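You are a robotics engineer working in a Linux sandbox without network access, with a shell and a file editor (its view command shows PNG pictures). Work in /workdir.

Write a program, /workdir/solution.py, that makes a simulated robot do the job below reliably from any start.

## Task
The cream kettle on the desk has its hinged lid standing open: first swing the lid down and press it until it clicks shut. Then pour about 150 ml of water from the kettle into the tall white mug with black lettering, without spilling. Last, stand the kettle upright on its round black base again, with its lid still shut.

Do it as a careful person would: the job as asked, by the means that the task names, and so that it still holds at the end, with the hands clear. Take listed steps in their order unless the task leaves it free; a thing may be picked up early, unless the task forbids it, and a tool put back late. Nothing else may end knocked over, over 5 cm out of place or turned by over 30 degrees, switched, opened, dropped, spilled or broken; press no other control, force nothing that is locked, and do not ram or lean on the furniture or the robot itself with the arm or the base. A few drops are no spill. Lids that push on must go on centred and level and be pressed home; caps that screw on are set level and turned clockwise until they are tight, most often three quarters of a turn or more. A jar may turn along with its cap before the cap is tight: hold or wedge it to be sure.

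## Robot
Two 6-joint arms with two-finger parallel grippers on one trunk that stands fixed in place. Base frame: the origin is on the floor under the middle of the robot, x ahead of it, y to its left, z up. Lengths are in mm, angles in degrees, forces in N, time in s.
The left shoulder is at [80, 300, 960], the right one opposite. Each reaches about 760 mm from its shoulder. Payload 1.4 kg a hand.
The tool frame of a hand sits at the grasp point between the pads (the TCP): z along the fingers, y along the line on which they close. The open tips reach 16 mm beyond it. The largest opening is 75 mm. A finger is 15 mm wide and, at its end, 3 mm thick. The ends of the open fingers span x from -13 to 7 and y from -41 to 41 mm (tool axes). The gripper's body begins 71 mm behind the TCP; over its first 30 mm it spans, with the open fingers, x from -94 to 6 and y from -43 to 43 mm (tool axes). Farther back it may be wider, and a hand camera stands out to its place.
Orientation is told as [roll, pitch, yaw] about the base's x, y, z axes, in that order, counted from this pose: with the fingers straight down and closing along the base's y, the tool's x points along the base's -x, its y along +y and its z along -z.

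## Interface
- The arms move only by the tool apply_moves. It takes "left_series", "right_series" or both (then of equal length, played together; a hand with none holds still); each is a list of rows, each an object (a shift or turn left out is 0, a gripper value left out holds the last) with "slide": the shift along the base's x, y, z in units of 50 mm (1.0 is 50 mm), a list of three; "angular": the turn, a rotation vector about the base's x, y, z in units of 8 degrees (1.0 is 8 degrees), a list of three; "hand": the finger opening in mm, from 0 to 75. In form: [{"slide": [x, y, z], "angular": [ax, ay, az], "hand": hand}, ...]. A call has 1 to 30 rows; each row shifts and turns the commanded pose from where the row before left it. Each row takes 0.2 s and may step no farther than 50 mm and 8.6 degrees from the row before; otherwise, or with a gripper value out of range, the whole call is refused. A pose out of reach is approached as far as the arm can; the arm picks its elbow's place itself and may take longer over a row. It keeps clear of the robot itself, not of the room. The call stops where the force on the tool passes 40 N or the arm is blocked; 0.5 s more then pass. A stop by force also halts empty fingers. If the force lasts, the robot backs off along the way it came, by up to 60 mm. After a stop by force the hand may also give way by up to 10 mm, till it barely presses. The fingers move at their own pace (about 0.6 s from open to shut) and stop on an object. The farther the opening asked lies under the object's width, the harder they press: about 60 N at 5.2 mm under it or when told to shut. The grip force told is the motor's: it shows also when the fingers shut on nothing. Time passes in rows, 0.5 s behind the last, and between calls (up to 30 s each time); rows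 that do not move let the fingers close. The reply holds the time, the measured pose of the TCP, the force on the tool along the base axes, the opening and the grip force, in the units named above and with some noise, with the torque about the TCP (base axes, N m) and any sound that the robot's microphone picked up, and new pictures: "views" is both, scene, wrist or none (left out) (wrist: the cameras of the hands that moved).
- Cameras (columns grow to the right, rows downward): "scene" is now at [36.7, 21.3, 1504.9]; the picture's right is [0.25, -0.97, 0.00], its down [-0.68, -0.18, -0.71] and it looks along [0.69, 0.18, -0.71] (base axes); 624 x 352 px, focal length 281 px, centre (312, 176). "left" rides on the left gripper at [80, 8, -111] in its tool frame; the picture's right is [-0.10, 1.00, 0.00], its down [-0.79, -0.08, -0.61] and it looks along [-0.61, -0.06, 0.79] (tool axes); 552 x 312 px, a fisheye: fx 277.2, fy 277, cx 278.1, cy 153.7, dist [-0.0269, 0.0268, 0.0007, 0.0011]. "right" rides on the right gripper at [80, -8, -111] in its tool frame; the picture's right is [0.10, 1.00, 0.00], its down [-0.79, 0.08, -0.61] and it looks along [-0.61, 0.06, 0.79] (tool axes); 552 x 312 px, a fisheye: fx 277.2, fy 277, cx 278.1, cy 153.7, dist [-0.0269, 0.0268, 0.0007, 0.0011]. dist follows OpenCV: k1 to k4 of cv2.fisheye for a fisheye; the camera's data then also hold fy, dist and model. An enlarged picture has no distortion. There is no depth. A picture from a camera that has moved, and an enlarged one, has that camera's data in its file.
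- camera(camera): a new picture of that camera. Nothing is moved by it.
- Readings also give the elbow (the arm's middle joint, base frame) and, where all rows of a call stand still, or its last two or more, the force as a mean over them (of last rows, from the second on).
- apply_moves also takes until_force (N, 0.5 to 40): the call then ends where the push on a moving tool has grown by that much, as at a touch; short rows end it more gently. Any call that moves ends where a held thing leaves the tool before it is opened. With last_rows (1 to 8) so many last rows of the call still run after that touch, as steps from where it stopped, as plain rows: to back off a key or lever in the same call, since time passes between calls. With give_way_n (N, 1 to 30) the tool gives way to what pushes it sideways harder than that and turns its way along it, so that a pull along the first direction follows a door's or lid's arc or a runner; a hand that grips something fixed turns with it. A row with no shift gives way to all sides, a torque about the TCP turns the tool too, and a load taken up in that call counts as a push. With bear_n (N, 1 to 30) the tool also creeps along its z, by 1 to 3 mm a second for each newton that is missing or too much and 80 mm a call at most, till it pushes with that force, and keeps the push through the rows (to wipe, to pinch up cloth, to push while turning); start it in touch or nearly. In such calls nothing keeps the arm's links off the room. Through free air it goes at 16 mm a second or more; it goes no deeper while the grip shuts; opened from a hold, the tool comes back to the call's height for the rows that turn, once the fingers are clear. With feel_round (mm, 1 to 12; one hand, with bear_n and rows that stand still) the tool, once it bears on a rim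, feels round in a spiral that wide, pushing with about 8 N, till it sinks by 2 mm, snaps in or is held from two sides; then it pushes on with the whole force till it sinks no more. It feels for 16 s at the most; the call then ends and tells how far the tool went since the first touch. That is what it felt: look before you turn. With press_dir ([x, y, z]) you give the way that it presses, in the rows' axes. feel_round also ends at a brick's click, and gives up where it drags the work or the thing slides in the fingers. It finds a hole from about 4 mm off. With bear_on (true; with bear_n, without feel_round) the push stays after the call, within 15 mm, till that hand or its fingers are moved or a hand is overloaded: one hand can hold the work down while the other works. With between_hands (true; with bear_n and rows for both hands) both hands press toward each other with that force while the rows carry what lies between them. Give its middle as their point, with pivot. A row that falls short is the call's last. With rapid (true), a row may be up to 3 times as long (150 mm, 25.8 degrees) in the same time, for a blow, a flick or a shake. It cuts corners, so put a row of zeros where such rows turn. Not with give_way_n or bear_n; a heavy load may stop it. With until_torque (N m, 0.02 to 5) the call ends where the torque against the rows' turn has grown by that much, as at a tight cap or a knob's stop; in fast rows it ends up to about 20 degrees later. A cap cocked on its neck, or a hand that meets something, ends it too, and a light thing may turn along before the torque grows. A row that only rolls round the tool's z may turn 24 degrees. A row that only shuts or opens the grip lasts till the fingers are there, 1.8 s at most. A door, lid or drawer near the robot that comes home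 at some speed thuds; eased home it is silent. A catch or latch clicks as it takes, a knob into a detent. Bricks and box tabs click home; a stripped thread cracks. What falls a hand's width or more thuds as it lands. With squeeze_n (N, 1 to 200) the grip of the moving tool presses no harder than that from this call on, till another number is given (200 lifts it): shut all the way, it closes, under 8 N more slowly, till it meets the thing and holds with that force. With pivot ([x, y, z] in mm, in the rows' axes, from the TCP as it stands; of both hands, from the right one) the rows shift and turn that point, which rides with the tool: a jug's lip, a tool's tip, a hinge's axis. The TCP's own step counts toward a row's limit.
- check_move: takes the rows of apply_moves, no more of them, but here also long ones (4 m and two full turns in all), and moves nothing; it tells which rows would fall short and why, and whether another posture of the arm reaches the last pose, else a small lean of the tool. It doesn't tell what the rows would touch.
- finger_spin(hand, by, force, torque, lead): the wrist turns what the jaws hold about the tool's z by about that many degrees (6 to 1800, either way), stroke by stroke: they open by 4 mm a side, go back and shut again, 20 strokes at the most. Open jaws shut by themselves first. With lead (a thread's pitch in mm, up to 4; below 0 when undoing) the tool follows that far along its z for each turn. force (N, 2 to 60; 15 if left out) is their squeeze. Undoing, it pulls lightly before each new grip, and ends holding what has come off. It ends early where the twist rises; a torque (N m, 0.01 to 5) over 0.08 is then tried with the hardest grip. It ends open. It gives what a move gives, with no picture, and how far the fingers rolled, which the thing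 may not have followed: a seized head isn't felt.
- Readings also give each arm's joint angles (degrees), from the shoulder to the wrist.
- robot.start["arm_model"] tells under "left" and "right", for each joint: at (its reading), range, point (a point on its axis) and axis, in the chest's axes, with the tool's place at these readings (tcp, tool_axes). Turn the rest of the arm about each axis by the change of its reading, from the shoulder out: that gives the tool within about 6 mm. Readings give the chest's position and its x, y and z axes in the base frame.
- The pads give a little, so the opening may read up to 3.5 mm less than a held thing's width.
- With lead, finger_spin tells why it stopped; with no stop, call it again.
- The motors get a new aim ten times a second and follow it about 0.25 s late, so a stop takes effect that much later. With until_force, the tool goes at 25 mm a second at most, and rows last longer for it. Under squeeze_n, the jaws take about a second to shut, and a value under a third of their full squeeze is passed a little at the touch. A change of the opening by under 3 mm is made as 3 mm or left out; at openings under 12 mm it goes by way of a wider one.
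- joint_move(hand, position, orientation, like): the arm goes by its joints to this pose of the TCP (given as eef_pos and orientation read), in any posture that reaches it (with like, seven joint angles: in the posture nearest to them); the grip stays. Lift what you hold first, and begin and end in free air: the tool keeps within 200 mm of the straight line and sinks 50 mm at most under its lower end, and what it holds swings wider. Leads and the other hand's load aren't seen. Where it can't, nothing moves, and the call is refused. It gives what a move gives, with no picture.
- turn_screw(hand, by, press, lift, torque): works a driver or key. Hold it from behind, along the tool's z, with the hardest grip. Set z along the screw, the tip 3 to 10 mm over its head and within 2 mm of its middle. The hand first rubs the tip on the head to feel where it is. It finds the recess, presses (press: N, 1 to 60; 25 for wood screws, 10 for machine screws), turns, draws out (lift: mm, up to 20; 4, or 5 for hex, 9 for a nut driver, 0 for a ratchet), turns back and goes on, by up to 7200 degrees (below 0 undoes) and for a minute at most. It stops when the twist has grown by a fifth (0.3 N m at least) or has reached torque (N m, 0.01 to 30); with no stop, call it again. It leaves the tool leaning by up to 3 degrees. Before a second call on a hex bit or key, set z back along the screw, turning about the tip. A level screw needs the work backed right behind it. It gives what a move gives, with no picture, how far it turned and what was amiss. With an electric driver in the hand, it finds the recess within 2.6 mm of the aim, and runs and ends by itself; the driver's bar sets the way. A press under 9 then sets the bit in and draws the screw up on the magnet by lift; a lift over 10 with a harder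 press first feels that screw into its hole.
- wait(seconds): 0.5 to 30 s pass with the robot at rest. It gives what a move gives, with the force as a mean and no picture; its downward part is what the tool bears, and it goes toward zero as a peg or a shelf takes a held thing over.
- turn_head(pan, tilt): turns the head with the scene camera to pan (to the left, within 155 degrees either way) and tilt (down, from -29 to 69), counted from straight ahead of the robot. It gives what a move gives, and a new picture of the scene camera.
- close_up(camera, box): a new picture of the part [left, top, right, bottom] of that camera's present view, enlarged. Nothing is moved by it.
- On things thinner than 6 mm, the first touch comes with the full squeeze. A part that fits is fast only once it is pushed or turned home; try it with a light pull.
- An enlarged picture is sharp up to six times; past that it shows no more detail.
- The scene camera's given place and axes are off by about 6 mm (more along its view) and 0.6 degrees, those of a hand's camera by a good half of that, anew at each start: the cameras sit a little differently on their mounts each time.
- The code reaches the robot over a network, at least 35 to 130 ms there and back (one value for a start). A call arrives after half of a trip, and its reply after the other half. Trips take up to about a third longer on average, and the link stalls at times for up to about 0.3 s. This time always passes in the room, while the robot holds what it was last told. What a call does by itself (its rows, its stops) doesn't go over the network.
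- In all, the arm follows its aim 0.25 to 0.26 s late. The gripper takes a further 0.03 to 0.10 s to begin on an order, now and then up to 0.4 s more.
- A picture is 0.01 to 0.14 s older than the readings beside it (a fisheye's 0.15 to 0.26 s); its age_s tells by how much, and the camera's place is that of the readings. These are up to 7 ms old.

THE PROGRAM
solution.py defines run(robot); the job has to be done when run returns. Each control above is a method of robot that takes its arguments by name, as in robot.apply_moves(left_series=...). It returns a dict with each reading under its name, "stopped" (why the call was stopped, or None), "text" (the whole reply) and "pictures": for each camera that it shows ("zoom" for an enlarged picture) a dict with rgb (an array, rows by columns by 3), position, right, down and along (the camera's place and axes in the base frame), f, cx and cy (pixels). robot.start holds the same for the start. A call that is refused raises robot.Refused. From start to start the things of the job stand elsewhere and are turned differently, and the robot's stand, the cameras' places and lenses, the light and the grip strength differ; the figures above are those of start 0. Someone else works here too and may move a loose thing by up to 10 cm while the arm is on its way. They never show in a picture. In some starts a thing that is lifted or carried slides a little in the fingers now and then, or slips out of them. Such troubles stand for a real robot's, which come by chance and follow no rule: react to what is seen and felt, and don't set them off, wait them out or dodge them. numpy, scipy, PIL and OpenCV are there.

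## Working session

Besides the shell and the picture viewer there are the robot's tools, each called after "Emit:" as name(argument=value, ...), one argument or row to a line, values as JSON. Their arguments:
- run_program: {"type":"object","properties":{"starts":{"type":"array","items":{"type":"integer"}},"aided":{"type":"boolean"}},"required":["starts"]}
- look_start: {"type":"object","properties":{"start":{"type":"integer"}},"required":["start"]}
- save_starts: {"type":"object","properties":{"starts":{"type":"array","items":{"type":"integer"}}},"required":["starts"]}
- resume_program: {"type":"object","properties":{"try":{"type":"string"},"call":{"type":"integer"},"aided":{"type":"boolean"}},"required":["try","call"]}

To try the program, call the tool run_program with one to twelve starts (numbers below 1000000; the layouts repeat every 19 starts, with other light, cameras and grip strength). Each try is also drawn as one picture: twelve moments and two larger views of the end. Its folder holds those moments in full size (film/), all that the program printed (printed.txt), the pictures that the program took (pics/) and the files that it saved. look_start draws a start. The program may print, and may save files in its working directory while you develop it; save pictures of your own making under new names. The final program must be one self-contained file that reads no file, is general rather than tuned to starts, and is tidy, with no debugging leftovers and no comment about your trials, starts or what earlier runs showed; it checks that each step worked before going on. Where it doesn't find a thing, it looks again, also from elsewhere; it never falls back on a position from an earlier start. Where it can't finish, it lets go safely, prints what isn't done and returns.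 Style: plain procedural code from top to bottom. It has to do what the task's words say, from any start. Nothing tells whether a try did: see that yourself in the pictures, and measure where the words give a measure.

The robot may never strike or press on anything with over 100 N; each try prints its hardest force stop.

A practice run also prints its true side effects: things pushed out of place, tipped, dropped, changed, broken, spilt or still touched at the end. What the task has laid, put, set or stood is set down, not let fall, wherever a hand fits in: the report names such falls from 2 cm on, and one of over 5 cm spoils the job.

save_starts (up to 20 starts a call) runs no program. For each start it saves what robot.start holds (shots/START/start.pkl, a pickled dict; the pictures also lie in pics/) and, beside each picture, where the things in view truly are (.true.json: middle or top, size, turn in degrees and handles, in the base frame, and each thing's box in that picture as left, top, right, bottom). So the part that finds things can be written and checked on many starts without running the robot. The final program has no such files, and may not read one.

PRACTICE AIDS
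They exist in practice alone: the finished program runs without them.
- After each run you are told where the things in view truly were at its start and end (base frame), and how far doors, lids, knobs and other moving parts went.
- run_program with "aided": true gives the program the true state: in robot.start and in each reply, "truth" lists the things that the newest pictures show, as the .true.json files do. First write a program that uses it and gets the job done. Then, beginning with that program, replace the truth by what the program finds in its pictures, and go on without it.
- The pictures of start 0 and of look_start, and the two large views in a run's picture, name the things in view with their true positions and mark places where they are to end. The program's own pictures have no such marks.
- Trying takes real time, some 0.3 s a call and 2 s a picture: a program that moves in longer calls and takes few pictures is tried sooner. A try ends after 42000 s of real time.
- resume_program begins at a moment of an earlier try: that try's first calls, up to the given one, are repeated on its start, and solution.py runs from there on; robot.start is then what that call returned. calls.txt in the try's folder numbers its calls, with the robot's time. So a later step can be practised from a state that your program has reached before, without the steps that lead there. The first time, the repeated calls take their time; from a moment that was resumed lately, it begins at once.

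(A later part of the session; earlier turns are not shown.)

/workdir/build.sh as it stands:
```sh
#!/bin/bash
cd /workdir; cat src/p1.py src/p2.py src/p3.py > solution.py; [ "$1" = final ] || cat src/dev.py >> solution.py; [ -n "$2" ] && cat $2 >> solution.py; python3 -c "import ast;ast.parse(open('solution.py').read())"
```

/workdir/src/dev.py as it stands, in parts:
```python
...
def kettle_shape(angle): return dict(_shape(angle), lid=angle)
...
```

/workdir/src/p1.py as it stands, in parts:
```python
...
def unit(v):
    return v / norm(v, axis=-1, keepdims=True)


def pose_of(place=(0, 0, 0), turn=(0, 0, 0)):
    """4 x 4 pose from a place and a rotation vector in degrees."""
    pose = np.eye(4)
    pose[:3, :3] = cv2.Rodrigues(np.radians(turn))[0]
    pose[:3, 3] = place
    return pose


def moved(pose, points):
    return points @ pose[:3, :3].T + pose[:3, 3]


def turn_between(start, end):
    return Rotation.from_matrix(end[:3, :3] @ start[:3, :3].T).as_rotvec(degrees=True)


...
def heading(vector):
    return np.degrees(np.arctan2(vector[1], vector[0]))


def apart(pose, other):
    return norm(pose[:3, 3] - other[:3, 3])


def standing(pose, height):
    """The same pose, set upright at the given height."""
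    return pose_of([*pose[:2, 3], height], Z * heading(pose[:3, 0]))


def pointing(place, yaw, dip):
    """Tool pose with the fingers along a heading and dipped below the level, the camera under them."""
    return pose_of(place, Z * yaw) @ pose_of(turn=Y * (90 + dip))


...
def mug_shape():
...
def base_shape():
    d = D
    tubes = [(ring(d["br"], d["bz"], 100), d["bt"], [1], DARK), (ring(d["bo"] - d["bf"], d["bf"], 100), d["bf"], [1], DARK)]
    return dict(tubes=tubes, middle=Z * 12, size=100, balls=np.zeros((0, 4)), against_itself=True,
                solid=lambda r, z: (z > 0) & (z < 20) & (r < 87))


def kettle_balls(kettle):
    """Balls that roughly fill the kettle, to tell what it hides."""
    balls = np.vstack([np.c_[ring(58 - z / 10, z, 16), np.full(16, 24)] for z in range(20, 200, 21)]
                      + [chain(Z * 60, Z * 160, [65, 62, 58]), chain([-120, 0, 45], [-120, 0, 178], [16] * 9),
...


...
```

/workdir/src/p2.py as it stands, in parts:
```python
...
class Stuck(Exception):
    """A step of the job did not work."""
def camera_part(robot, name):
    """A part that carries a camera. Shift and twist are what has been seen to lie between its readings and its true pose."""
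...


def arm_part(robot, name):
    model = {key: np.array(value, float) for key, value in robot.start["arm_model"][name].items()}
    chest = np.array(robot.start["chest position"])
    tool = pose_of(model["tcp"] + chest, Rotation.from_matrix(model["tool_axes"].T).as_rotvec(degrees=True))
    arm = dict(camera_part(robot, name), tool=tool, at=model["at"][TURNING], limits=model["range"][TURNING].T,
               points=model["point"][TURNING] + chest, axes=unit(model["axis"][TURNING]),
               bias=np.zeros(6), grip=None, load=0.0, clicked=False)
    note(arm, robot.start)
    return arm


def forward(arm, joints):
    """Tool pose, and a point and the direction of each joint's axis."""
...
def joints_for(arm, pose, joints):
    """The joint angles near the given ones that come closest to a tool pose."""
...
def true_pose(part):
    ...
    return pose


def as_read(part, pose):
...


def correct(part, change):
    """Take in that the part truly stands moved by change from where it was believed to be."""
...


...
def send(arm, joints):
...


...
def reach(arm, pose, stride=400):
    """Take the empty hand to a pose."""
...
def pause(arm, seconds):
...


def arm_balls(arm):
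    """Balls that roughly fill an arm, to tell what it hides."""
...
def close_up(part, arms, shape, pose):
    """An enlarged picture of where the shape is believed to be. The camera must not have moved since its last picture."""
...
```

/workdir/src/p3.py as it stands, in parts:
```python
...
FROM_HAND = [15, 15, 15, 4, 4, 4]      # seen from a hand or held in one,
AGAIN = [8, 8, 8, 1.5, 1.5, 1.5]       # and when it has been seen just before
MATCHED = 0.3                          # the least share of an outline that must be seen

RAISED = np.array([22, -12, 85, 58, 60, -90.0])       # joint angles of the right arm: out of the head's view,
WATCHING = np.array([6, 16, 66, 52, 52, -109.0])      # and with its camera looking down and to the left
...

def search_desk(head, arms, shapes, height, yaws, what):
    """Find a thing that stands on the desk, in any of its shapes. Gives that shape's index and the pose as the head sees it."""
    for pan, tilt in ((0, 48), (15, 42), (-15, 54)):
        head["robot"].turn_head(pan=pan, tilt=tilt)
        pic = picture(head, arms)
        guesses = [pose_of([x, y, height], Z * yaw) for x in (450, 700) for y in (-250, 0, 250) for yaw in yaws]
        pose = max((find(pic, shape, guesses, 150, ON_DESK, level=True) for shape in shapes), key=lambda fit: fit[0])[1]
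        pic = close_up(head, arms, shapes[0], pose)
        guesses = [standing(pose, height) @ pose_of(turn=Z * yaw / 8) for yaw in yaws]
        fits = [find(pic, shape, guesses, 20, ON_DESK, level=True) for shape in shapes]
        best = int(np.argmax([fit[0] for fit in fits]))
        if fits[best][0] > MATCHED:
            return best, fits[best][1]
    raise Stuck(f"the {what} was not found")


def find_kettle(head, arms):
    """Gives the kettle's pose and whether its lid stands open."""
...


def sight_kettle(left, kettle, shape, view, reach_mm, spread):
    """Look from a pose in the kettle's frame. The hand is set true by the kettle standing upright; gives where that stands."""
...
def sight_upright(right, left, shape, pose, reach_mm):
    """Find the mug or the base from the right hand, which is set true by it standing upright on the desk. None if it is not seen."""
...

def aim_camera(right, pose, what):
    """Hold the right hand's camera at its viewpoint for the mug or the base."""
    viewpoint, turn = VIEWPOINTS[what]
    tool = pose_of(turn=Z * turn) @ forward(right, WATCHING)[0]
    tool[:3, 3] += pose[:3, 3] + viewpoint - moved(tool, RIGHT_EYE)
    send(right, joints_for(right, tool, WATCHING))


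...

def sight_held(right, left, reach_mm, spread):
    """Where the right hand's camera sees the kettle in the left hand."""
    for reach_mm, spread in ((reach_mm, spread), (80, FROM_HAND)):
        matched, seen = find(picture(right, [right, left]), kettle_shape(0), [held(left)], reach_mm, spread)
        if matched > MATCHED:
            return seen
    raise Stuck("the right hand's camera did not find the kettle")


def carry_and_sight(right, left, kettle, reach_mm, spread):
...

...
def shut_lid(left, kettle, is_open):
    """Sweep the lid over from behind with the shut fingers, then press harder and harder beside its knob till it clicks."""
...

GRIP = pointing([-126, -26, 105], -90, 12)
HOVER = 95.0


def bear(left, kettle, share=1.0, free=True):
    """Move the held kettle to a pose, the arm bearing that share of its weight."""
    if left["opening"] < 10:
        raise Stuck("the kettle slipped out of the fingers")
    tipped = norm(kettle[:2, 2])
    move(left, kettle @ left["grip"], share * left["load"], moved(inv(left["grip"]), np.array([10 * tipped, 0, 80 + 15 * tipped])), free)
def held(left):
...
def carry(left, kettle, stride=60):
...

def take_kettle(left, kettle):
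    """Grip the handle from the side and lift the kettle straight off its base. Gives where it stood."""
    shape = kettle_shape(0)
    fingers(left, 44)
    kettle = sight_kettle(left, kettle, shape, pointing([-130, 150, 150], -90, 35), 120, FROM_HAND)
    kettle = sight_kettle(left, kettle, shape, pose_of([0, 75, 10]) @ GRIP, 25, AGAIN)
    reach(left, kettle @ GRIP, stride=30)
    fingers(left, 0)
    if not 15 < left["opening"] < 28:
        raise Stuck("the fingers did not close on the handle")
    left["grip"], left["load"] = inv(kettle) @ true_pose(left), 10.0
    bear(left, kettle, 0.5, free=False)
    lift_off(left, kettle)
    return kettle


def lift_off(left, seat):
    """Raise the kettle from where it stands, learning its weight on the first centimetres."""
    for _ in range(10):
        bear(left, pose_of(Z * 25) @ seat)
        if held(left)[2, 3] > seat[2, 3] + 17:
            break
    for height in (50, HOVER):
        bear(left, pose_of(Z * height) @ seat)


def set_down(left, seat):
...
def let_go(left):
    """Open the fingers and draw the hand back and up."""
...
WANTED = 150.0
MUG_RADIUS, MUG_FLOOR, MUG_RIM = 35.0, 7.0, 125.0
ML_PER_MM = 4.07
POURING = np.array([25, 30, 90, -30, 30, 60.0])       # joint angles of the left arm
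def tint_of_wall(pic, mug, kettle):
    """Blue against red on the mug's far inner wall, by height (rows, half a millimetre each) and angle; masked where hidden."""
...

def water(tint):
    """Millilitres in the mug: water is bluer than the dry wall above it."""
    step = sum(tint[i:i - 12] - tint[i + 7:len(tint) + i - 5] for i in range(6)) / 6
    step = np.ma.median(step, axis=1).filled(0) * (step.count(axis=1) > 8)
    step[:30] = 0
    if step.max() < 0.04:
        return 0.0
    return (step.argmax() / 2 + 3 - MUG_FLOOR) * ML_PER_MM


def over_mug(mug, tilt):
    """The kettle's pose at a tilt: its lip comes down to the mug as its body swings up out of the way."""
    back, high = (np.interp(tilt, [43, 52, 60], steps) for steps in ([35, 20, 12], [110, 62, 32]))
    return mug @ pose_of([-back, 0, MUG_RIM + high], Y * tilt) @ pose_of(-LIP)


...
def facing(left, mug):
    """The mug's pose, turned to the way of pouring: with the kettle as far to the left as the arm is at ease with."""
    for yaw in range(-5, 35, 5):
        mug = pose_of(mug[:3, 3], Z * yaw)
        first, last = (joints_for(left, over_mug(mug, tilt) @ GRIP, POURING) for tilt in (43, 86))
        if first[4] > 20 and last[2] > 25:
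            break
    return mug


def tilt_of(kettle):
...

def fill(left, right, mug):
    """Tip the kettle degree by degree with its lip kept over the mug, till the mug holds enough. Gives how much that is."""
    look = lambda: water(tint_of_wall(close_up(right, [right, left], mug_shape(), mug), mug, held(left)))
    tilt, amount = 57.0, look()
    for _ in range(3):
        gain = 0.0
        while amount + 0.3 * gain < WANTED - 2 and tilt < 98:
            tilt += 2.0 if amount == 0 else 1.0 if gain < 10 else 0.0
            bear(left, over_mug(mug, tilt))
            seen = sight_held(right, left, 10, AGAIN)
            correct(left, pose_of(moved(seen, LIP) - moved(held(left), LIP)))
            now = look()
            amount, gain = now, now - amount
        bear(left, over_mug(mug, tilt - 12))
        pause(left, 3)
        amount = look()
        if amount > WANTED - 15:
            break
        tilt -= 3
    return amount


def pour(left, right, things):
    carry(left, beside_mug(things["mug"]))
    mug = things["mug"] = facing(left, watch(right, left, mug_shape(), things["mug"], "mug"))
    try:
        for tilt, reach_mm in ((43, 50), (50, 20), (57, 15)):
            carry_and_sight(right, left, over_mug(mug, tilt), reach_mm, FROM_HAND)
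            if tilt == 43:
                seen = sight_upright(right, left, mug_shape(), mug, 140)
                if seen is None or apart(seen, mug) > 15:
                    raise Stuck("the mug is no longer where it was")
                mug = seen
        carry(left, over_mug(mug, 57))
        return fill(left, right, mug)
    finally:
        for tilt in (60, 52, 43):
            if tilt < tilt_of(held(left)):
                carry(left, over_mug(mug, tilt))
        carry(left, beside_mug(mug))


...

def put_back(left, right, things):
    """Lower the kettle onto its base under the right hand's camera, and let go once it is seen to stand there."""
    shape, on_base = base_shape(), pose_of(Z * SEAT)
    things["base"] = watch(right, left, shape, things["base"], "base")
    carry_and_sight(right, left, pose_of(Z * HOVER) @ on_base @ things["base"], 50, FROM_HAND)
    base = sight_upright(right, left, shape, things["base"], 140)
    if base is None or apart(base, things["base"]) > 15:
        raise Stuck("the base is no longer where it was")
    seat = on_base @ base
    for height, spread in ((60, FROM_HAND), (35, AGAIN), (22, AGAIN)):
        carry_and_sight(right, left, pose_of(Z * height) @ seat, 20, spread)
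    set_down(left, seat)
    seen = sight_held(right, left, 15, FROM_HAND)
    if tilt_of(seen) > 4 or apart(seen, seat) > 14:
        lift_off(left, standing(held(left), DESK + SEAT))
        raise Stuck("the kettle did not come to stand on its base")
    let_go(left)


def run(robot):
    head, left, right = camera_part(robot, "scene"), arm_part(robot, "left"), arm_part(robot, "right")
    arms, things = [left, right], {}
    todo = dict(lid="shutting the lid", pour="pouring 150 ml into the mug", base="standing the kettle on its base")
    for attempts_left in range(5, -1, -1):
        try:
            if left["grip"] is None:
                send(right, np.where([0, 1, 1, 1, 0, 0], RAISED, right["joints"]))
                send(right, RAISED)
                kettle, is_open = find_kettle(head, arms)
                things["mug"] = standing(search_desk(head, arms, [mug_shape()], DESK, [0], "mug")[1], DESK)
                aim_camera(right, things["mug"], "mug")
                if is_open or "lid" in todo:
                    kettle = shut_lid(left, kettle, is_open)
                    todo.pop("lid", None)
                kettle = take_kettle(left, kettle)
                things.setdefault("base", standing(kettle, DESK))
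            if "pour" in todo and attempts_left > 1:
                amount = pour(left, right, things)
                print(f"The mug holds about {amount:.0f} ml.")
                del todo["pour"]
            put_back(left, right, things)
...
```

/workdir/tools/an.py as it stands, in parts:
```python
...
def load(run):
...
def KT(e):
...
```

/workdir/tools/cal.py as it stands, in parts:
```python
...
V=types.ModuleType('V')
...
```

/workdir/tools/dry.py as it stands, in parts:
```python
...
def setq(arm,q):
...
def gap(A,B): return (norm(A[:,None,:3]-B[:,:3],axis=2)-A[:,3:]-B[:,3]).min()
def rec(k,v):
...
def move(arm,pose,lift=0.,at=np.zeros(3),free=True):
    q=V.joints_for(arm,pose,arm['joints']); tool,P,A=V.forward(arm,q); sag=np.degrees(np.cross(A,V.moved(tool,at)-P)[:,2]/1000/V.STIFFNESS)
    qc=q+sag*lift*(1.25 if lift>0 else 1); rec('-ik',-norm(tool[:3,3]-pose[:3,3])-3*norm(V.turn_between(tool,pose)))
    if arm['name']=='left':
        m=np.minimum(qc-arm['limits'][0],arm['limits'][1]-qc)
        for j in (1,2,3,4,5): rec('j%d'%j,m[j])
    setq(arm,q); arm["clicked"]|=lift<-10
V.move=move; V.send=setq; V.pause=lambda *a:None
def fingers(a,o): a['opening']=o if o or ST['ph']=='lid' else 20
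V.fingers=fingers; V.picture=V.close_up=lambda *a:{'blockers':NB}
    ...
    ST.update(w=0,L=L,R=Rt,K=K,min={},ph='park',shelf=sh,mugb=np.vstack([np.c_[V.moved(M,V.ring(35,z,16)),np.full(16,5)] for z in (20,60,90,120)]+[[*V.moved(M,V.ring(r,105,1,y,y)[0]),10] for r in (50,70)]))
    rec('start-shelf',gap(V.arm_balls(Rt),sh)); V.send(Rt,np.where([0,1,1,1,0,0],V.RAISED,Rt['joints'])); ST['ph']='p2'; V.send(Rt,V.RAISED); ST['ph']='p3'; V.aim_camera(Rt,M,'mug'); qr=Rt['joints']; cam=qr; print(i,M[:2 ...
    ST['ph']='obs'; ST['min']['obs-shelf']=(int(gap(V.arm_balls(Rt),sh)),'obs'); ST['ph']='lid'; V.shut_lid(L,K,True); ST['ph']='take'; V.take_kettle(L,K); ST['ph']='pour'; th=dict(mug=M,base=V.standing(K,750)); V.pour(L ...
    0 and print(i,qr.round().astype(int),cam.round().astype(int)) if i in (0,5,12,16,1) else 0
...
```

View /workdir/v/o.png

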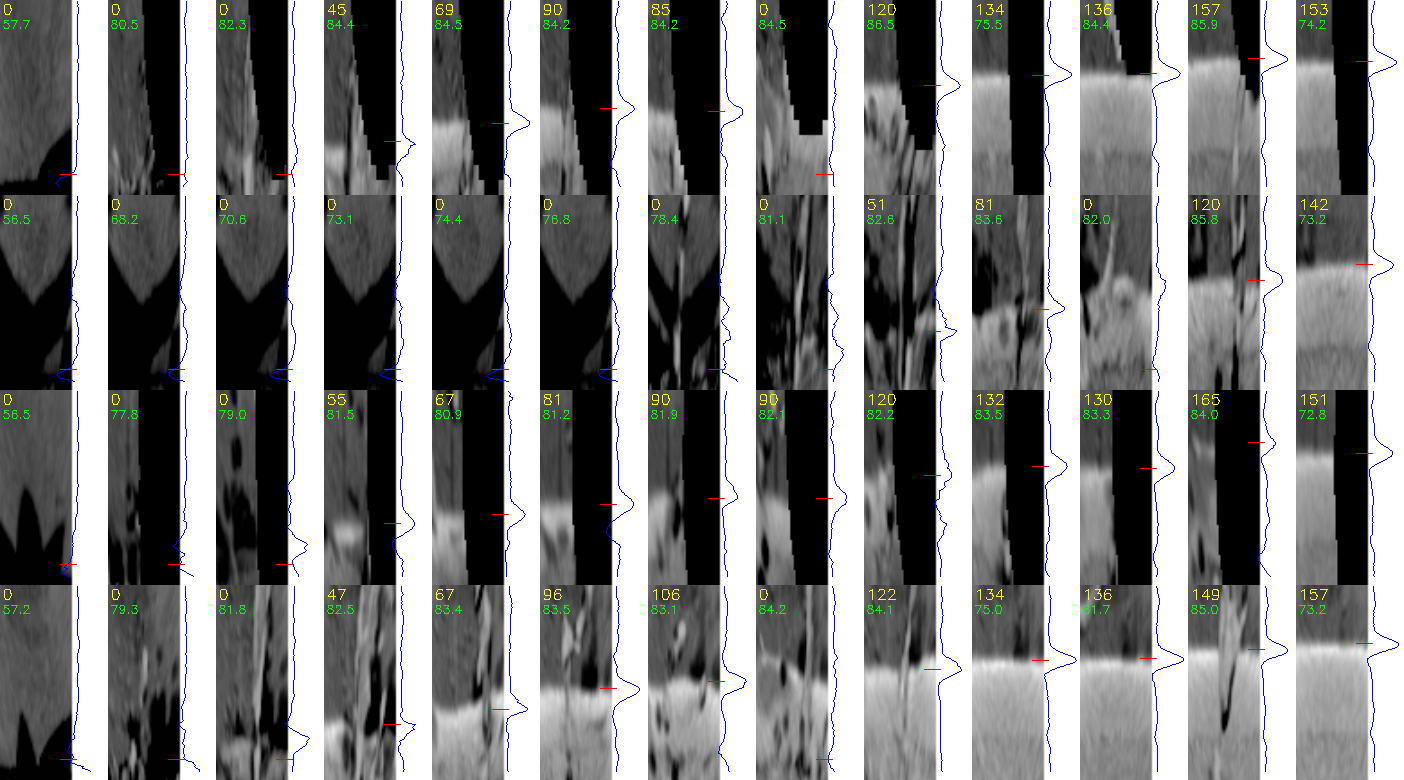

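```bash
cd /workdir/tools && cat > slip.py <<'EOF'
from an import *
for run in sys.argv[1:]:
    d,LOG,EV=load(run); prev=None; o=[]
    for e in EV:
        if e['f']=='move' and e['grip'] is not None and KT(e) is not None and any(t['name']=='kettle' for t in LOG[e['n']-1].get('truth',[])):
            g=inv(KT(e))@e['read']
            if prev is not None and (norm((g-prev)[:3,3])>7 or norm(V.turn_between(prev,g))>4): o.append(f"{e['n']} d{(g-prev)[:3,3]} r{V.turn_between(prev,g)} o{e['opening']:.1f} tilt{V.tilt_of(KT(e)):.0f}")
            prev=g
    print(run,*o[:8],sep='\n  ')
EOF
python3 slip.py 028_start5 028_start12 028_start18; python3 an.py 028_start12 mf 84 104 | cut -c1-190
```

```text
028_start5
028_start12
  62 d[-1.8  0.2 -0.6] r[-2.3  0.1 -4.8] o20.6 tilt41
028_start18
84 pour 64.4 l L7.1 o20 miss [-5.2 -1.9  9. ] 2.0 lip [-11.7  -3.9  14.6] foot [-12.5  -0.4  13.4] [-0.4 -0.5 -1. ] tilt 64.7
85 pour 64.4 kettle 0 f=277 sc=0.56 cpu=0.05 vs guess [-0.3  1.4 -2.6] [ 0.1 -0.7 -1.6] vs truth [ 9.7 -2.3 -7.5] [-0.9 -1.3 -1.7]
87 pour 65.3 l L6.1 o20 miss [-2.9 -0.5  1.8] 1.6 lip [-9.7  0.6  9.1] foot [-10.7   4.9   7.3] [ 0.4 -0.4 -1.2] tilt 66.5
88 pour 65.3 kettle 0 f=277 sc=0.56 cpu=0.05 vs guess [-1.   2.7 -1.7] [ 0.1 -0.4 -1.8] vs truth [ 9.1 -2.6 -7.7] [-1.  -0.9 -1.7]
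90 pour 66.3 l L5.5 o20 miss [-1.  -0.7 -3.7] 0.6 lip [-9.4  1.6  3.7] foot [-10.5   5.8   3.7] [ 0.8  0.2 -1.2] tilt 69.0
91 pour 66.3 kettle 0 f=277 sc=0.55 cpu=0.05 vs guess [-0.6  1.3  1.9] [ 0.4  0.2 -1.9] vs truth [ 9.3 -2.6 -5. ] [-0.3 -0.4 -1.3]
93 pour 67.2 l L5.5 o20 miss [ 1.   0.5 -6.9] 0.6 lip [-8.2  6.7 -1.7] foot [-9.  10.  -1.6] [ 1.2  0.4 -1. ] tilt 71.0
94 pour 67.2 kettle 0 f=277 sc=0.54 cpu=0.05 vs guess [-0.4  2.6 -0.2] [ 0.   0.4 -2.6] vs truth [ 9.3 -3.1 -4.9] [-0.6 -0.1 -1.5]
96 pour 68.2 l L5.8 o20 miss [ 16.9   5.1 -22.5] 5.0 lip [ -0.7  30.  -20.3] foot [  2.7  19.5 -16.2] [3.6 2.3 2.8] tilt 74.2
97 pour 68.2 kettle 0 f=277 sc=0.51 cpu=0.05 vs guess [-4.3  3.   2.9] [ 0.7  1.2 -4. ] vs truth [ 4.3 -6.6  0.6] [-0.3 -0.  -2.9]
99 pour 69.1 l L7.7 o20 miss [ 11.9   3.4 -25.9] 3.7 lip [  1.8  27.6 -26.5] foot [  3.6  23.3 -21.1] [3.2 2.5 0.9] tilt 76.5
100 pour 69.1 kettle 0 f=277 sc=0.52 cpu=0.05 vs guess [ 7.1  9.7 -2.3] [ 0.8  0.3 -2.5] vs truth [ 9.6 -4.3 -3.6] [ 0.1 -0.4 -1.2]
102 pour 70.0 l L9.4 o20 miss [  5.6  -0.9 -18. ] 2.0 lip [ -9.3  11.6 -16.6] foot [ -8.6  10.9 -13.1] [ 2.1  1.6 -0.1] tilt 78.0
103 pour 70.0 kettle 0 f=277 sc=0.55 cpu=0.05 vs guess [-0.7  3.8 -1.6] [ 0.7  0.  -2.5] vs truth [10.2 -3.4 -4.3] [ 0.2 -0.7 -1.3]
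```

```bash
cd /workdir && python3 - <<'EOF'
p='/workdir/src/p3.py'; s=open(p).read()
def rep(a,b,n=1):
    global s
    assert s.count(a)>=1,a
    s=s.replace(a,b)
def between(a,b,new):
    global s
    i=s.index(a); j=s.index(b,i) if b else len(s); s=s[:i]+new+s[j:]
rep("MATCHED = 0.3 ","MATCHED = 0.4 ")
between("RAISED = ","\n\ndef search_desk",'''RAISED = np.array([22, -12, 85, 58, 60, -90.0])    # joint angles of the right arm, out of the head's view
RIGHT_EYE = np.array([80.0, -8.0, -111.0])
VIEWPOINTS = dict(mug=([30, -215, 530], np.array([-4, 16, 66, 44, 41, -113.0])),      # the right camera's place, counted from
                  base=([-107, -355, 365], np.array([1, 16, 66, 32, 42, -107.0])))    # the thing, and joints that turn it there
''')
between("def aim_camera","def sight_held",'''def raise_right(right):
    """Take the right hand up and away from the shelf beside it, and shut its fingers, which then hide least."""
    move(right, pose_of([-40, 60, 120]) @ true_pose(right), free=False)
    send(right, np.where([0, 1, 1, 1, 0, 0], RAISED, right["joints"]))
    send(right, RAISED)
    fingers(right, 0)


def aim_camera(right, pose, what):
    """Hold the right hand's camera at its viewpoint for the mug or the base."""
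    viewpoint, joints = VIEWPOINTS[what]
    tool = forward(right, joints)[0]
    tool[:3, 3] += pose[:3, 3] + viewpoint + Z * right["higher"] - moved(tool, RIGHT_EYE)
    send(right, joints_for(right, tool, joints))


def watch(right, left, shape, pose, what):
    """Follow the mug or the base with the right hand's camera till it is seen from its viewpoint. Gives where it stands."""
    for aside in (0, 0, -50, 50, 0):
        aim_camera(right, pose_of(X * aside) @ pose, what)
        pause(right, 1.5)
        seen = sight_upright(right, left, shape, pose, 140)
        if seen is not None:
            if apart(seen, pose) < 45:
                return seen
            pose = seen
    raise Stuck(f"the right hand's camera did not find the {what}")


''')
rep('''GRIP = pointing([-126, -26, 105], -90, 12)
HOVER = 95.0
''','''HOVER = 95.0
HOLDING = np.array([0, 30, 120, -50, 100, 0.0])    # joint angles of the left arm


def grip_at(dip):
    """The hand's pose on the handle, in the kettle's frame: it comes from the left, and its camera stays clear of the desk."""
    return pointing([-126, -26, 116 - dip], -90, dip)
''')
between("def take_kettle","def lift_off",'''def take_kettle(left, kettle):
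    """Grip the handle, as level as the wrist allows for the longest reach, and lift the kettle. Gives where it stood."""
    shape = kettle_shape(0)
    fingers(left, 44)
    kettle = sight_kettle(left, kettle, shape, pointing([-130, 150, 150], -90, 35), 120, FROM_HAND)
    kettle = sight_kettle(left, kettle, shape, pose_of([0, 75, 10]) @ grip_at(12), 25, AGAIN)
    for dip in range(1, 14):
        if joints_for(left, as_read(left, kettle @ grip_at(dip)), HOLDING)[3] > -72:
            break
    reach(left, kettle @ grip_at(dip), stride=30)
    fingers(left, 0)
    if not 15 < left["opening"] < 28:
        raise Stuck("the fingers did not close on the handle")
    left["grip"], left["load"] = inv(kettle) @ true_pose(left), 11.0
    bear(left, kettle, 0.5, free=False)
    lift_off(left, kettle)
    return kettle


''')
between("def water(","def over_mug",'''def water(tint):
    """Millilitres in the mug, or 0 if no water's edge shows: water is bluer than the dry wall above it."""
    profile = np.ma.median(tint, axis=1)
    step = (sum(profile[i:i - 20] - profile[i + 11:len(tint) + i - 9] for i in range(10)) / 10).filled(0)
    step *= (tint.count(axis=1)[20:] > 8) & (np.arange(len(step)) > 22)
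    return (step.argmax() / 2 + 5 - MUG_FLOOR) * ML_PER_MM if step.max() > 0.04 else 0.0


''')
rep("[110, 62, 32]","[110, 64, 35]")
rep('''over_mug(mug, tilt) @ GRIP, POURING) for tilt in (43, 86))
        if first[4] > 20 and last[2] > 25:''','''over_mug(mug, tilt) @ left["grip"], POURING) for tilt in (43, 86))
        if first[4] > 15 and last[2] > 22:''')
rep("for yaw in range(-5, 35, 5):","for yaw in range(-8, 30, 2):")
between("def fill(","def pour(",'''def keep_lip(right, left):
    """Learn from the right hand's camera where the lip truly is; that tells its distance less well than its direction."""
    lip = moved(held(left), LIP)
    miss = moved(sight_held(right, left, 12, AGAIN), LIP) - lip
    sight = unit(lip - moved(true_pose(right), RIGHT_EYE))
    correct(left, pose_of(miss - 0.8 * (miss @ sight) * sight))


def fill(left, right, mug):
    """Tip the kettle degree by degree with its lip kept over the mug, till the mug holds enough. Gives how much that is."""
    look = lambda: water(tint_of_wall(close_up(right, [right, left], mug_shape(), mug), mug, held(left)))
    tilt, amount = 57.0, look()
    for _ in range(3):
        gain = 0.0
        while amount + 0.4 * gain < WANTED - 3 and tilt < 98:
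            tilt += 2.0 if amount == 0 else 1.0 if gain < 10 else 0.0
            bear(left, over_mug(mug, tilt))
            keep_lip(right, left)
            now = look()
            gain = min(now - amount, 30) if now else 15.0 * (amount > 0)
            amount = now or amount + gain
        bear(left, pose_of(Z * 12) @ over_mug(mug, tilt - 9))
        pause(left, 3)
        amount = look() or amount
        if amount > WANTED - 12:
            break
        tilt -= 3
        bear(left, over_mug(mug, tilt - 3))
    return amount


''')
between("def put_back(",None,'''def put_back(left, right, things):
    """Lower the kettle onto its base under the right hand's camera, and let go once it is seen to stand there."""
    for _ in range(3):
        seat = pose_of(Z * SEAT) @ things["base"]
        carry(left, pose_of(Z * HOVER) @ seat)
        things["base"] = watch(right, left, base_shape(), things["base"], "base")
        correct(left, sight_held(right, left, 50, FROM_HAND) @ inv(held(left)))
        if apart(seat, things["base"]) < 45:
            break
    seat = pose_of(Z * SEAT) @ things["base"]
    for height, spread in ((60, FROM_HAND), (35, AGAIN), (22, AGAIN)):
        carry_and_sight(right, left, pose_of(Z * height) @ seat, 20, spread)
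    set_down(left, seat)
    pause(left, 0.6)
    seen = sight_held(right, left, 15, FROM_HAND)
    if tilt_of(seen) > 4 or apart(seen, seat) > 13:
        lift_off(left, standing(held(left), DESK + SEAT))
        raise Stuck("the kettle did not come to stand on its base")
    let_go(left)


def run(robot):
    head, left, right = camera_part(robot, "scene"), arm_part(robot, "left"), arm_part(robot, "right")
    arms, things = [left, right], {}
    todo = dict(lid="shutting the lid", pour="pouring 150 ml into the mug", base="standing the kettle on its base")
    for attempt in range(6):
        try:
            if attempt and (left["grip"] is None or left["opening"] < 10):
                let_go(left)
            if left["grip"] is None:
                raise_right(right)
                kettle, is_open = find_kettle(head, arms)
                things["mug"] = standing(search_desk(head, arms, [mug_shape()], DESK, [0], "mug")[1], DESK)
                aim_camera(right, things["mug"], "mug")
                if is_open or "lid" in todo:
                    kettle = shut_lid(left, kettle, is_open)
                    todo.pop("lid", None)
                kettle = take_kettle(left, kettle)
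                things.setdefault("base", standing(kettle, DESK))
                true_there = dict(shift=left["shift"], twist=left["twist"])
            if "pour" in todo and attempt < 4:
                amount = pour(left, right, things)
                print(f"The mug holds about {amount:.0f} ml.")
                del todo["pour"]
            left.update(true_there)
            put_back(left, right, things)
            find_kettle(head, arms)
            del todo["base"]
            break
        except Stuck as trouble:
            print(f"Trouble: {trouble}.")
        except robot.Refused as refusal:
            print(f"A move was refused: {refusal}.")
            right["higher"] += 35
    if todo:
        print("Not done:", ", ".join(todo.values()))
''')
open(p,'w').write(s)
p='/workdir/src/p2.py'; s=open(p).read()
rep("load=0.0, clicked=False)","load=0.0, higher=0.0, clicked=False)")
open(p,'w').write(s)
p='/workdir/tools/dry.py'; s=open(p).read()
rep("V.send(Rt,np.where([0,1,1,1,0,0],V.RAISED,Rt['joints'])); ST['ph']='p2'; V.send(Rt,V.RAISED);","V.raise_right(Rt);")
rep("; print(i,M[:2,3].round(),round(V.heading(V.facing(L,M)[:,0])),end='; ')","")
rep("ST['ph']='back';","print(i,round(np.degrees(np.arcsin(-L['grip'][2,2]))),round(V.heading(th['mug'][:,0])),end='; '); ST['ph']='back';")
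rep("    setq(arm,q); arm","""    if arm['grip'] is not None: a=dict(arm,joints=qc,read=V.forward(arm,qc)[0]); rec('cmd-right',gap(np.vstack([V.arm_balls(a),V.kettle_balls(V.held(a))]),V.arm_balls(ST['R'])))
    setq(arm,q); arm""")
rep("ST['ph']=='lid' else 20","a['name']=='right' or ST['ph']=='lid' else 20")
rep("lift*(1.25 if","lift*(1.15 if")
open(p,'w').write(s)
EOF
cd tools; python3 dry.py; python3 - <<'EOF'
from an import *
for run in ('025','028_start1','028_start5','028_start12','028_start18'):
    d,LOG,EV=load(run); print([(round(e['out']),round(V.water(e['tint'].astype(float)))) for e in EV if e['f']=='water' and (e['out'] or V.water(e['tint'].astype(float)))])
EOF
```

```text
0 2 -8; 1 1 -8; 2 1 -8; 3 2 -8; 4 1 -8; 5 2 -8; 6 1 -8; 7 2 -8; 8 2 -8; 9 1 -8; 10 2 -8; 11 1 -8; 12 1 -8; 13 1 -8; 14 1 -8; 15 2 -8; 16 6 -8; 17 2 -8; 18 4 -8; start-shelf [(-3, 'park', 18), (2, 'park', 16), (41, 'park', 2), (41, 'park', 3)]
-ik [(-164, 'park', 16), (0, 'back', 0), (0, 'back', 1), (0, 'back', 2)]
right-kettle [(173, 'park', 16), (246, 'park', 7), (246, 'park', 8), (247, 'park', 3)]
arms [(122, 'back', 16), (124, 'back', 1), (124, 'back', 2), (124, 'back', 4)]
right-mug [(17, 'park', 16), (143, 'park', 10), (147, 'park', 8), (150, 'park', 18)]
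desk [(18, 'take', 1), (18, 'take', 2), (18, 'take', 4), (18, 'take', 6)]
trunk [(155, 'pour', 16), (162, 'pour', 8), (164, 'pour', 9), (166, 'pour', 4)]
right-shelf [(11, 'park', 16), (11, 'park', 18), (40, 'back', 12), (41, 'p3', 10)]
obs-shelf [(41, 'obs', 10), (42, 'obs', 12), (45, 'obs', 11), (45, 'obs', 13)]
j1 [(54, 'pour', 5), (57, 'pour', 1), (60, 'pour', 12), (60, 'pour', 16)]
j2 [(8, 'back', 16), (12, 'back', 0), (12, 'back', 3), (12, 'back', 5)]
j3 [(0, 'back', 0), (0, 'back', 3), (0, 'back', 5), (0, 'back', 7)]
j4 [(15, 'pour', 17), (17, 'pour', 5), (17, 'pour', 6), (17, 'pour', 16)]
j5 [(26, 'pour', 6), (27, 'pour', 5), (27, 'pour', 7), (27, 'pour', 8)]
left-kettle [(11, 'take', 16), (14, 'take', 18), (16, 'take', 0), (16, 'take', 3)]
left-mug [(13, 'take', 17), (15, 'back', 5), (34, 'take', 6), (43, 'take', 8)]
cmd-right [(47, 'pour', 1), (49, 'pour', 12), (50, 'pour', 13), (53, 'pour', 10)]
kettle-mug [(10, 'pour', 5), (12, 'pour', 4), (12, 'pour', 8), (12, 'pour', 13)]
kettle-desk [(62, 'pour', 0), (62, 'pour', 1), (62, 'pour', 2), (62, 'pour', 3)]
kettle-right [(114, 'back', 0), (114, 'back', 1), (114, 'back', 2), (114, 'back', 3)]
kettle-shelf [(28, 'pour', 12), (32, 'pour', 10), (36, 'pour', 13), (50, 'pour', 3)]
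[(0, 47), (58, 61), (63, 71), (83, 88), (108, 112), (114, 120), (135, 142), (139, 147)]
[(45, 39), (69, 69), (90, 88), (85, 83), (120, 122), (134, 136), (136, 136), (157, 157), (153, 153)]
[(51, 59), (81, 83), (0, 114), (120, 118), (142, 142)]
[(55, 55), (67, 67), (81, 81), (90, 96), (90, 88), (120, 116), (132, 132), (130, 130), (165, 165), (151, 151)]
[(47, 0), (67, 71), (96, 94), (106, 102), (122, 124), (134, 136), (136, 136), (149, 149), (157, 157)]
```

```bash
cd /workdir && sed -i 's/HOLDING)\[3\] > -72/HOLDING)[3] > -70/' src/p3.py && ./build.sh
```

```text
(no output)
```

Emit:
run_program(
  starts=[20,31,35,37],
  aided=true,
)

```text
start 20: the program ran to its end; ended at 135 s after 191 calls; force stops 0; side effects: none; picture: runs/031_start20/film.png
truly, at the start (base frame, mm): kettle lid middle [613.0, 47.0, 1022.0], turned to 81.7 degrees (shut 0.0, open 82.0); kettle middle [628.0, 63.0, 864.0], turned -135.0 degrees; tall mug middle [574.0, -197.0, 813.0], turned -119.0 degrees; word block middle [488.0, -354.0, 957.0], turned -135.0 degrees; kettle switch middle [543.0, 114.0, 788.0], turned to 0.0 degrees (shut 0.0, open 14.0); sequin jar middle [552.0, -403.0, 983.0], turned -135.0 degrees; sealed sequin tube middle [552.0, -403.0, 976.0], turned -135.0 degrees; sequin jar lid middle [552.0, -403.0, 1062.0], turned -135.0 degrees; sequin jar middle [580.0, -488.0, 983.0], turned -135.0 degrees; sealed sequin tube middle [580.0, -488.0, 976.0], turned -135.0 degrees; kettle base middle [651.0, 85.0, 761.0], turned -135.0 degrees; paper holder middle [513.0, -569.0, 1025.0], turned -135.0 degrees; sequin jar lid middle [580.0, -488.0, 1062.0], turned -135.0 degrees; banded paper bundle middle [542.0, -539.0, 1063.0], turned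 -135.0 degrees; banded paper bundle middle [522.0, -559.0, 1063.0], turned -135.0 degrees; desk top right drawer middle [601.0, 90.0, 636.0], slid to 0.0 (shut 0.0, open 330.0)
truly, at the end (base frame, mm): kettle lid middle [643.0, 81.0, 965.0], turned to -0.0 degrees (shut 0.0, open 82.0); kettle middle [626.0, 59.0, 864.0], turned -127.0 degrees; tall mug middle [574.0, -197.0, 813.0], turned -119.0 degrees; kettle base top [650.0, 85.0, 767.0], turned -15.0 degrees; kettle switch middle [534.0, 98.0, 788.0], turned to 0.0 degrees (shut 0.0, open 14.0); word block middle [488.0, -354.0, 957.0], turned -135.0 degrees; sequin jar lid middle [552.0, -403.0, 1062.0], turned -135.0 degrees; sealed sequin tube middle [552.0, -403.0, 976.0], turned -135.0 degrees; sequin jar middle [552.0, -403.0, 983.0], turned -135.0 degrees; kettle base middle [650.0, 85.0, 761.0], turned -135.0 degrees; sequin jar lid middle [580.0, -488.0, 1062.0], turned -135.0 degrees; sealed sequin tube middle [580.0, -488.0, 976.0], turned -135.0 degrees; sequin jar middle [580.0, -488.0, 983.0], turned -135.0 degrees; tape dispenser middle [764.0, -156.0, 786.0], turned -130.0 degrees; banded paper bundle middle [542.0, -539.0, 1063.0], turned -135.0 degrees; banded paper bundle middle [522.0, -559.0, 1063.0], turned -135.0 degrees
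truly, parts that move: kettle lid turns from 0 (shut) to 82 (open) degrees: 81.7 at the start, -0 to 81.7 on the way, -0 at the end; kettle switch turns from 0 (shut) to 14 (open) degrees: 0 at the start, 0 to 0 on the way, 0 at the end; desk top right drawer slides from 0 (shut) to 330 (open) mm: 0 at the start, 0 to 0 on the way, 0 at the end
The mug holds about 159 ml.

start 31: the program ran to its end; ended at 144 s after 190 calls; force stops 0; side effects: none; picture: runs/031_start31/film.png
truly, at the start (base frame, mm): kettle lid middle [613.0, 118.0, 1022.0], turned to 81.7 degrees (shut 0.0, open 82.0); kettle middle [628.0, 133.0, 864.0], turned -135.0 degrees; tall mug middle [587.0, -132.0, 813.0], turned 129.0 degrees; kettle switch middle [543.0, 185.0, 788.0], turned to 0.0 degrees (shut 0.0, open 14.0); word block middle [488.0, -283.0, 957.0], turned -135.0 degrees; sequin jar middle [552.0, -332.0, 983.0], turned -135.0 degrees; sealed sequin tube middle [552.0, -332.0, 976.0], turned -135.0 degrees; kettle base middle [651.0, 156.0, 761.0], turned -135.0 degrees; sequin jar lid middle [552.0, -332.0, 1062.0], turned -135.0 degrees; sequin jar middle [580.0, -417.0, 983.0], turned -135.0 degrees; sealed sequin tube middle [580.0, -417.0, 976.0], turned -135.0 degrees; desk top right drawer middle [601.0, 160.0, 636.0], slid to 0.0 (shut 0.0, open 330.0); paper holder middle [513.0, -499.0, 1025.0], turned -135.0 degrees; banded paper bundle middle [542.0, -468.0, 1063.0], turned -135.0 degrees; banded paper bundle middle [522.0, -488.0, 1063.0], turned -135.0 degrees; sequin jar lid middle [580.0, -417.0, 1062.0], turned -135.0 degrees
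truly, at the end (base frame, mm): kettle lid middle [644.0, 149.0, 965.0], turned to -0.0 degrees (shut 0.0, open 82.0); kettle middle [625.0, 127.0, 864.0], turned -129.0 degrees; tall mug middle [587.0, -132.0, 813.0], turned 129.0 degrees; kettle switch middle [536.0, 170.0, 788.0], turned to 0.0 degrees (shut 0.0, open 14.0); word block middle [488.0, -283.0, 957.0], turned -135.0 degrees; sequin jar lid middle [552.0, -332.0, 1062.0], turned -135.0 degrees; sealed sequin tube middle [552.0, -332.0, 976.0], turned -135.0 degrees; sequin jar middle [552.0, -332.0, 983.0], turned -135.0 degrees; kettle base middle [649.0, 154.0, 761.0], turned -135.0 degrees; sequin jar lid middle [580.0, -417.0, 1062.0], turned -135.0 degrees; sealed sequin tube middle [580.0, -417.0, 976.0], turned -135.0 degrees; sequin jar middle [580.0, -417.0, 983.0], turned -135.0 degrees; banded paper bundle middle [542.0, -468.0, 1063.0], turned -135.0 degrees; tape dispenser middle [764.0, -85.0, 786.0], turned -130.0 degrees; banded paper bundle middle [522.0, -488.0, 1063.0], turned -135.0 degrees; banded paper bundle middle [502.0, -508.0, 1063.0], turned -135.0 degrees
truly, parts that move: kettle lid turns from 0 (shut) to 82 (open) degrees: 81.7 at the start, -0 to 81.7 on the way, -0 at the end; kettle switch turns from 0 (shut) to 14 (open) degrees: 0 at the start, 0 to 0 on the way, 0 at the end; desk top right drawer slides from 0 (shut) to 330 (open) mm: 0 at the start, 0 to 0 on the way, 0 at the end
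The mug holds about 149 ml.

start 35: the program ran to its end; ended at 215 s after 288 calls; force stops 0; side effects: kettle is still touched; picture: runs/031_start35/film.png
truly, at the start (base frame, mm): kettle lid middle [543.0, 118.0, 1022.0], turned to 81.7 degrees (shut 0.0, open 82.0); kettle middle [558.0, 133.0, 864.0], turned -135.0 degrees; tall mug middle [452.0, -91.0, 813.0], turned 172.0 degrees; word block middle [417.0, -282.0, 957.0], turned -136.0 degrees; kettle switch middle [472.0, 185.0, 788.0], turned to 0.0 degrees (shut 0.0, open 14.0); sequin jar lid middle [481.0, -332.0, 1062.0], turned -135.0 degrees; sealed sequin tube middle [509.0, -417.0, 976.0], turned -135.0 degrees; kettle base middle [580.0, 156.0, 761.0], turned -135.0 degrees; tape dispenser middle [693.0, -85.0, 786.0], turned -130.0 degrees; sequin jar lid middle [509.0, -417.0, 1062.0], turned -135.0 degrees; glass award middle [792.0, -255.0, 832.0], turned -138.0 degrees; banded paper bundle middle [471.0, -468.0, 1063.0], turned -135.0 degrees; paper holder middle [442.0, -499.0, 1025.0], turned -135.0 degrees; scrapbook album middle [460.0, -434.0, 631.0], turned -134.0 degrees; banded paper bundle middle [451.0, -488.0, 1063.0], turned -135.0 degrees; banded paper bundle middle [431.0, -508.0, 1063.0], turned -135.0 degrees
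truly, at the end (base frame, mm): kettle lid middle [552.0, 123.0, 1081.0], turned to -0.0 degrees (shut 0.0, open 82.0); kettle middle [537.0, 115.0, 977.0], turned -133.0 degrees; tall mug middle [452.0, -91.0, 813.0], turned 172.0 degrees; kettle base top [577.0, 153.0, 767.0], turned -16.0 degrees; kettle switch middle [453.0, 172.0, 904.0], turned to 0.0 degrees (shut 0.0, open 14.0); word block middle [417.0, -282.0, 957.0], turned -136.0 degrees; kettle base middle [577.0, 153.0, 761.0], turned -136.0 degrees; sequin jar lid middle [481.0, -332.0, 1062.0], turned -135.0 degrees; sealed sequin tube middle [481.0, -332.0, 976.0], turned -135.0 degrees; sequin jar middle [481.0, -332.0, 983.0], turned -135.0 degrees; tape dispenser middle [693.0, -85.0, 786.0], turned -130.0 degrees; sequin jar lid middle [509.0, -417.0, 1062.0], turned -135.0 degrees; sealed sequin tube middle [509.0, -417.0, 976.0], turned -135.0 degrees; sequin jar middle [509.0, -417.0, 983.0], turned -135.0 degrees; tape runner middle [787.0, 9.0, 766.0], turned -55.0 degrees; banded paper bundle middle [471.0, -468.0, 1063.0], turned -135.0 degrees
truly, parts that move: kettle lid turns from 0 (shut) to 82 (open) degrees: 81.7 at the start, -0 to 81.7 on the way, -0 at the end; kettle switch turns from 0 (shut) to 14 (open) degrees: 0 at the start, 0 to 0 on the way, 0 at the end
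The mug holds about 140 ml.
Trouble: the kettle did not come to stand on its base.
Trouble: the kettle did not come to stand on its base.
Trouble: the kettle did not come to stand on its base.
Trouble: the kettle did not come to stand on its base.
Trouble: the kettle did not come to stand on its base.
Trouble: the kettle did not come to stand on its base.
Not done: standing the kettle on its base

start 37: the program ran to its end; ended at 160 s after 234 calls; force stops 0; side effects: none; picture: runs/031_start37/film.png
truly, at the start (base frame, mm): kettle lid middle [578.0, 153.0, 1022.0], turned to 81.7 degrees (shut 0.0, open 82.0); kettle middle [593.0, 169.0, 864.0], turned -135.0 degrees; tall mug middle [501.0, -75.0, 813.0], turned 42.0 degrees; kettle switch middle [508.0, 220.0, 788.0], turned to 0.0 degrees (shut 0.0, open 14.0); word block middle [453.0, -247.0, 957.0], turned -135.0 degrees; sequin jar middle [516.0, -297.0, 983.0], turned -135.0 degrees; sealed sequin tube middle [516.0, -297.0, 976.0], turned -135.0 degrees; kettle base middle [615.0, 191.0, 761.0], turned -135.0 degrees; sequin jar lid middle [516.0, -297.0, 1062.0], turned -135.0 degrees; sequin jar middle [544.0, -382.0, 983.0], turned -135.0 degrees; sealed sequin tube middle [544.0, -382.0, 976.0], turned -135.0 degrees; paper holder middle [477.0, -463.0, 1025.0], turned -135.0 degrees; banded paper bundle middle [506.0, -433.0, 1063.0], turned -135.0 degrees; banded paper bundle middle [486.0, -453.0, 1063.0], turned -135.0 degrees; sequin jar lid middle [544.0, -382.0, 1062.0], turned -135.0 degrees; banded paper bundle middle [467.0, -472.0, 1063.0], turned -135.0 degrees
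truly, at the end (base frame, mm): kettle lid middle [607.0, 186.0, 965.0], turned to -0.0 degrees (shut 0.0, open 82.0); kettle middle [590.0, 164.0, 864.0], turned -128.0 degrees; tall mug middle [501.0, -75.0, 813.0], turned 41.0 degrees; kettle base top [614.0, 190.0, 767.0], turned -15.0 degrees; kettle switch middle [499.0, 204.0, 788.0], turned to 0.0 degrees (shut 0.0, open 14.0); word block middle [453.0, -247.0, 957.0], turned -135.0 degrees; sequin jar lid middle [516.0, -297.0, 1062.0], turned -135.0 degrees; sealed sequin tube middle [516.0, -297.0, 976.0], turned -135.0 degrees; sequin jar middle [516.0, -297.0, 983.0], turned -135.0 degrees; kettle base middle [614.0, 190.0, 761.0], turned -135.0 degrees; sequin jar lid middle [544.0, -382.0, 1062.0], turned -135.0 degrees; sealed sequin tube middle [544.0, -382.0, 976.0], turned -135.0 degrees; sequin jar middle [544.0, -382.0, 983.0], turned -135.0 degrees; tape dispenser middle [728.0, -49.0, 786.0], turned -130.0 degrees; banded paper bundle middle [506.0, -433.0, 1063.0], turned -135.0 degrees; banded paper bundle middle [486.0, -453.0, 1063.0], turned -135.0 degrees
truly, parts that move: kettle lid turns from 0 (shut) to 82 (open) degrees: 81.7 at the start, -0 to 81.7 on the way, -0 at the end; kettle switch turns from 0 (shut) to 14 (open) degrees: 0 at the start, 0 to 0 on the way, 0 at the end
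The mug holds about 151 ml.
Trouble: the kettle did not come to stand on its base.
Trouble: the kettle did not come to stand on its base.
```

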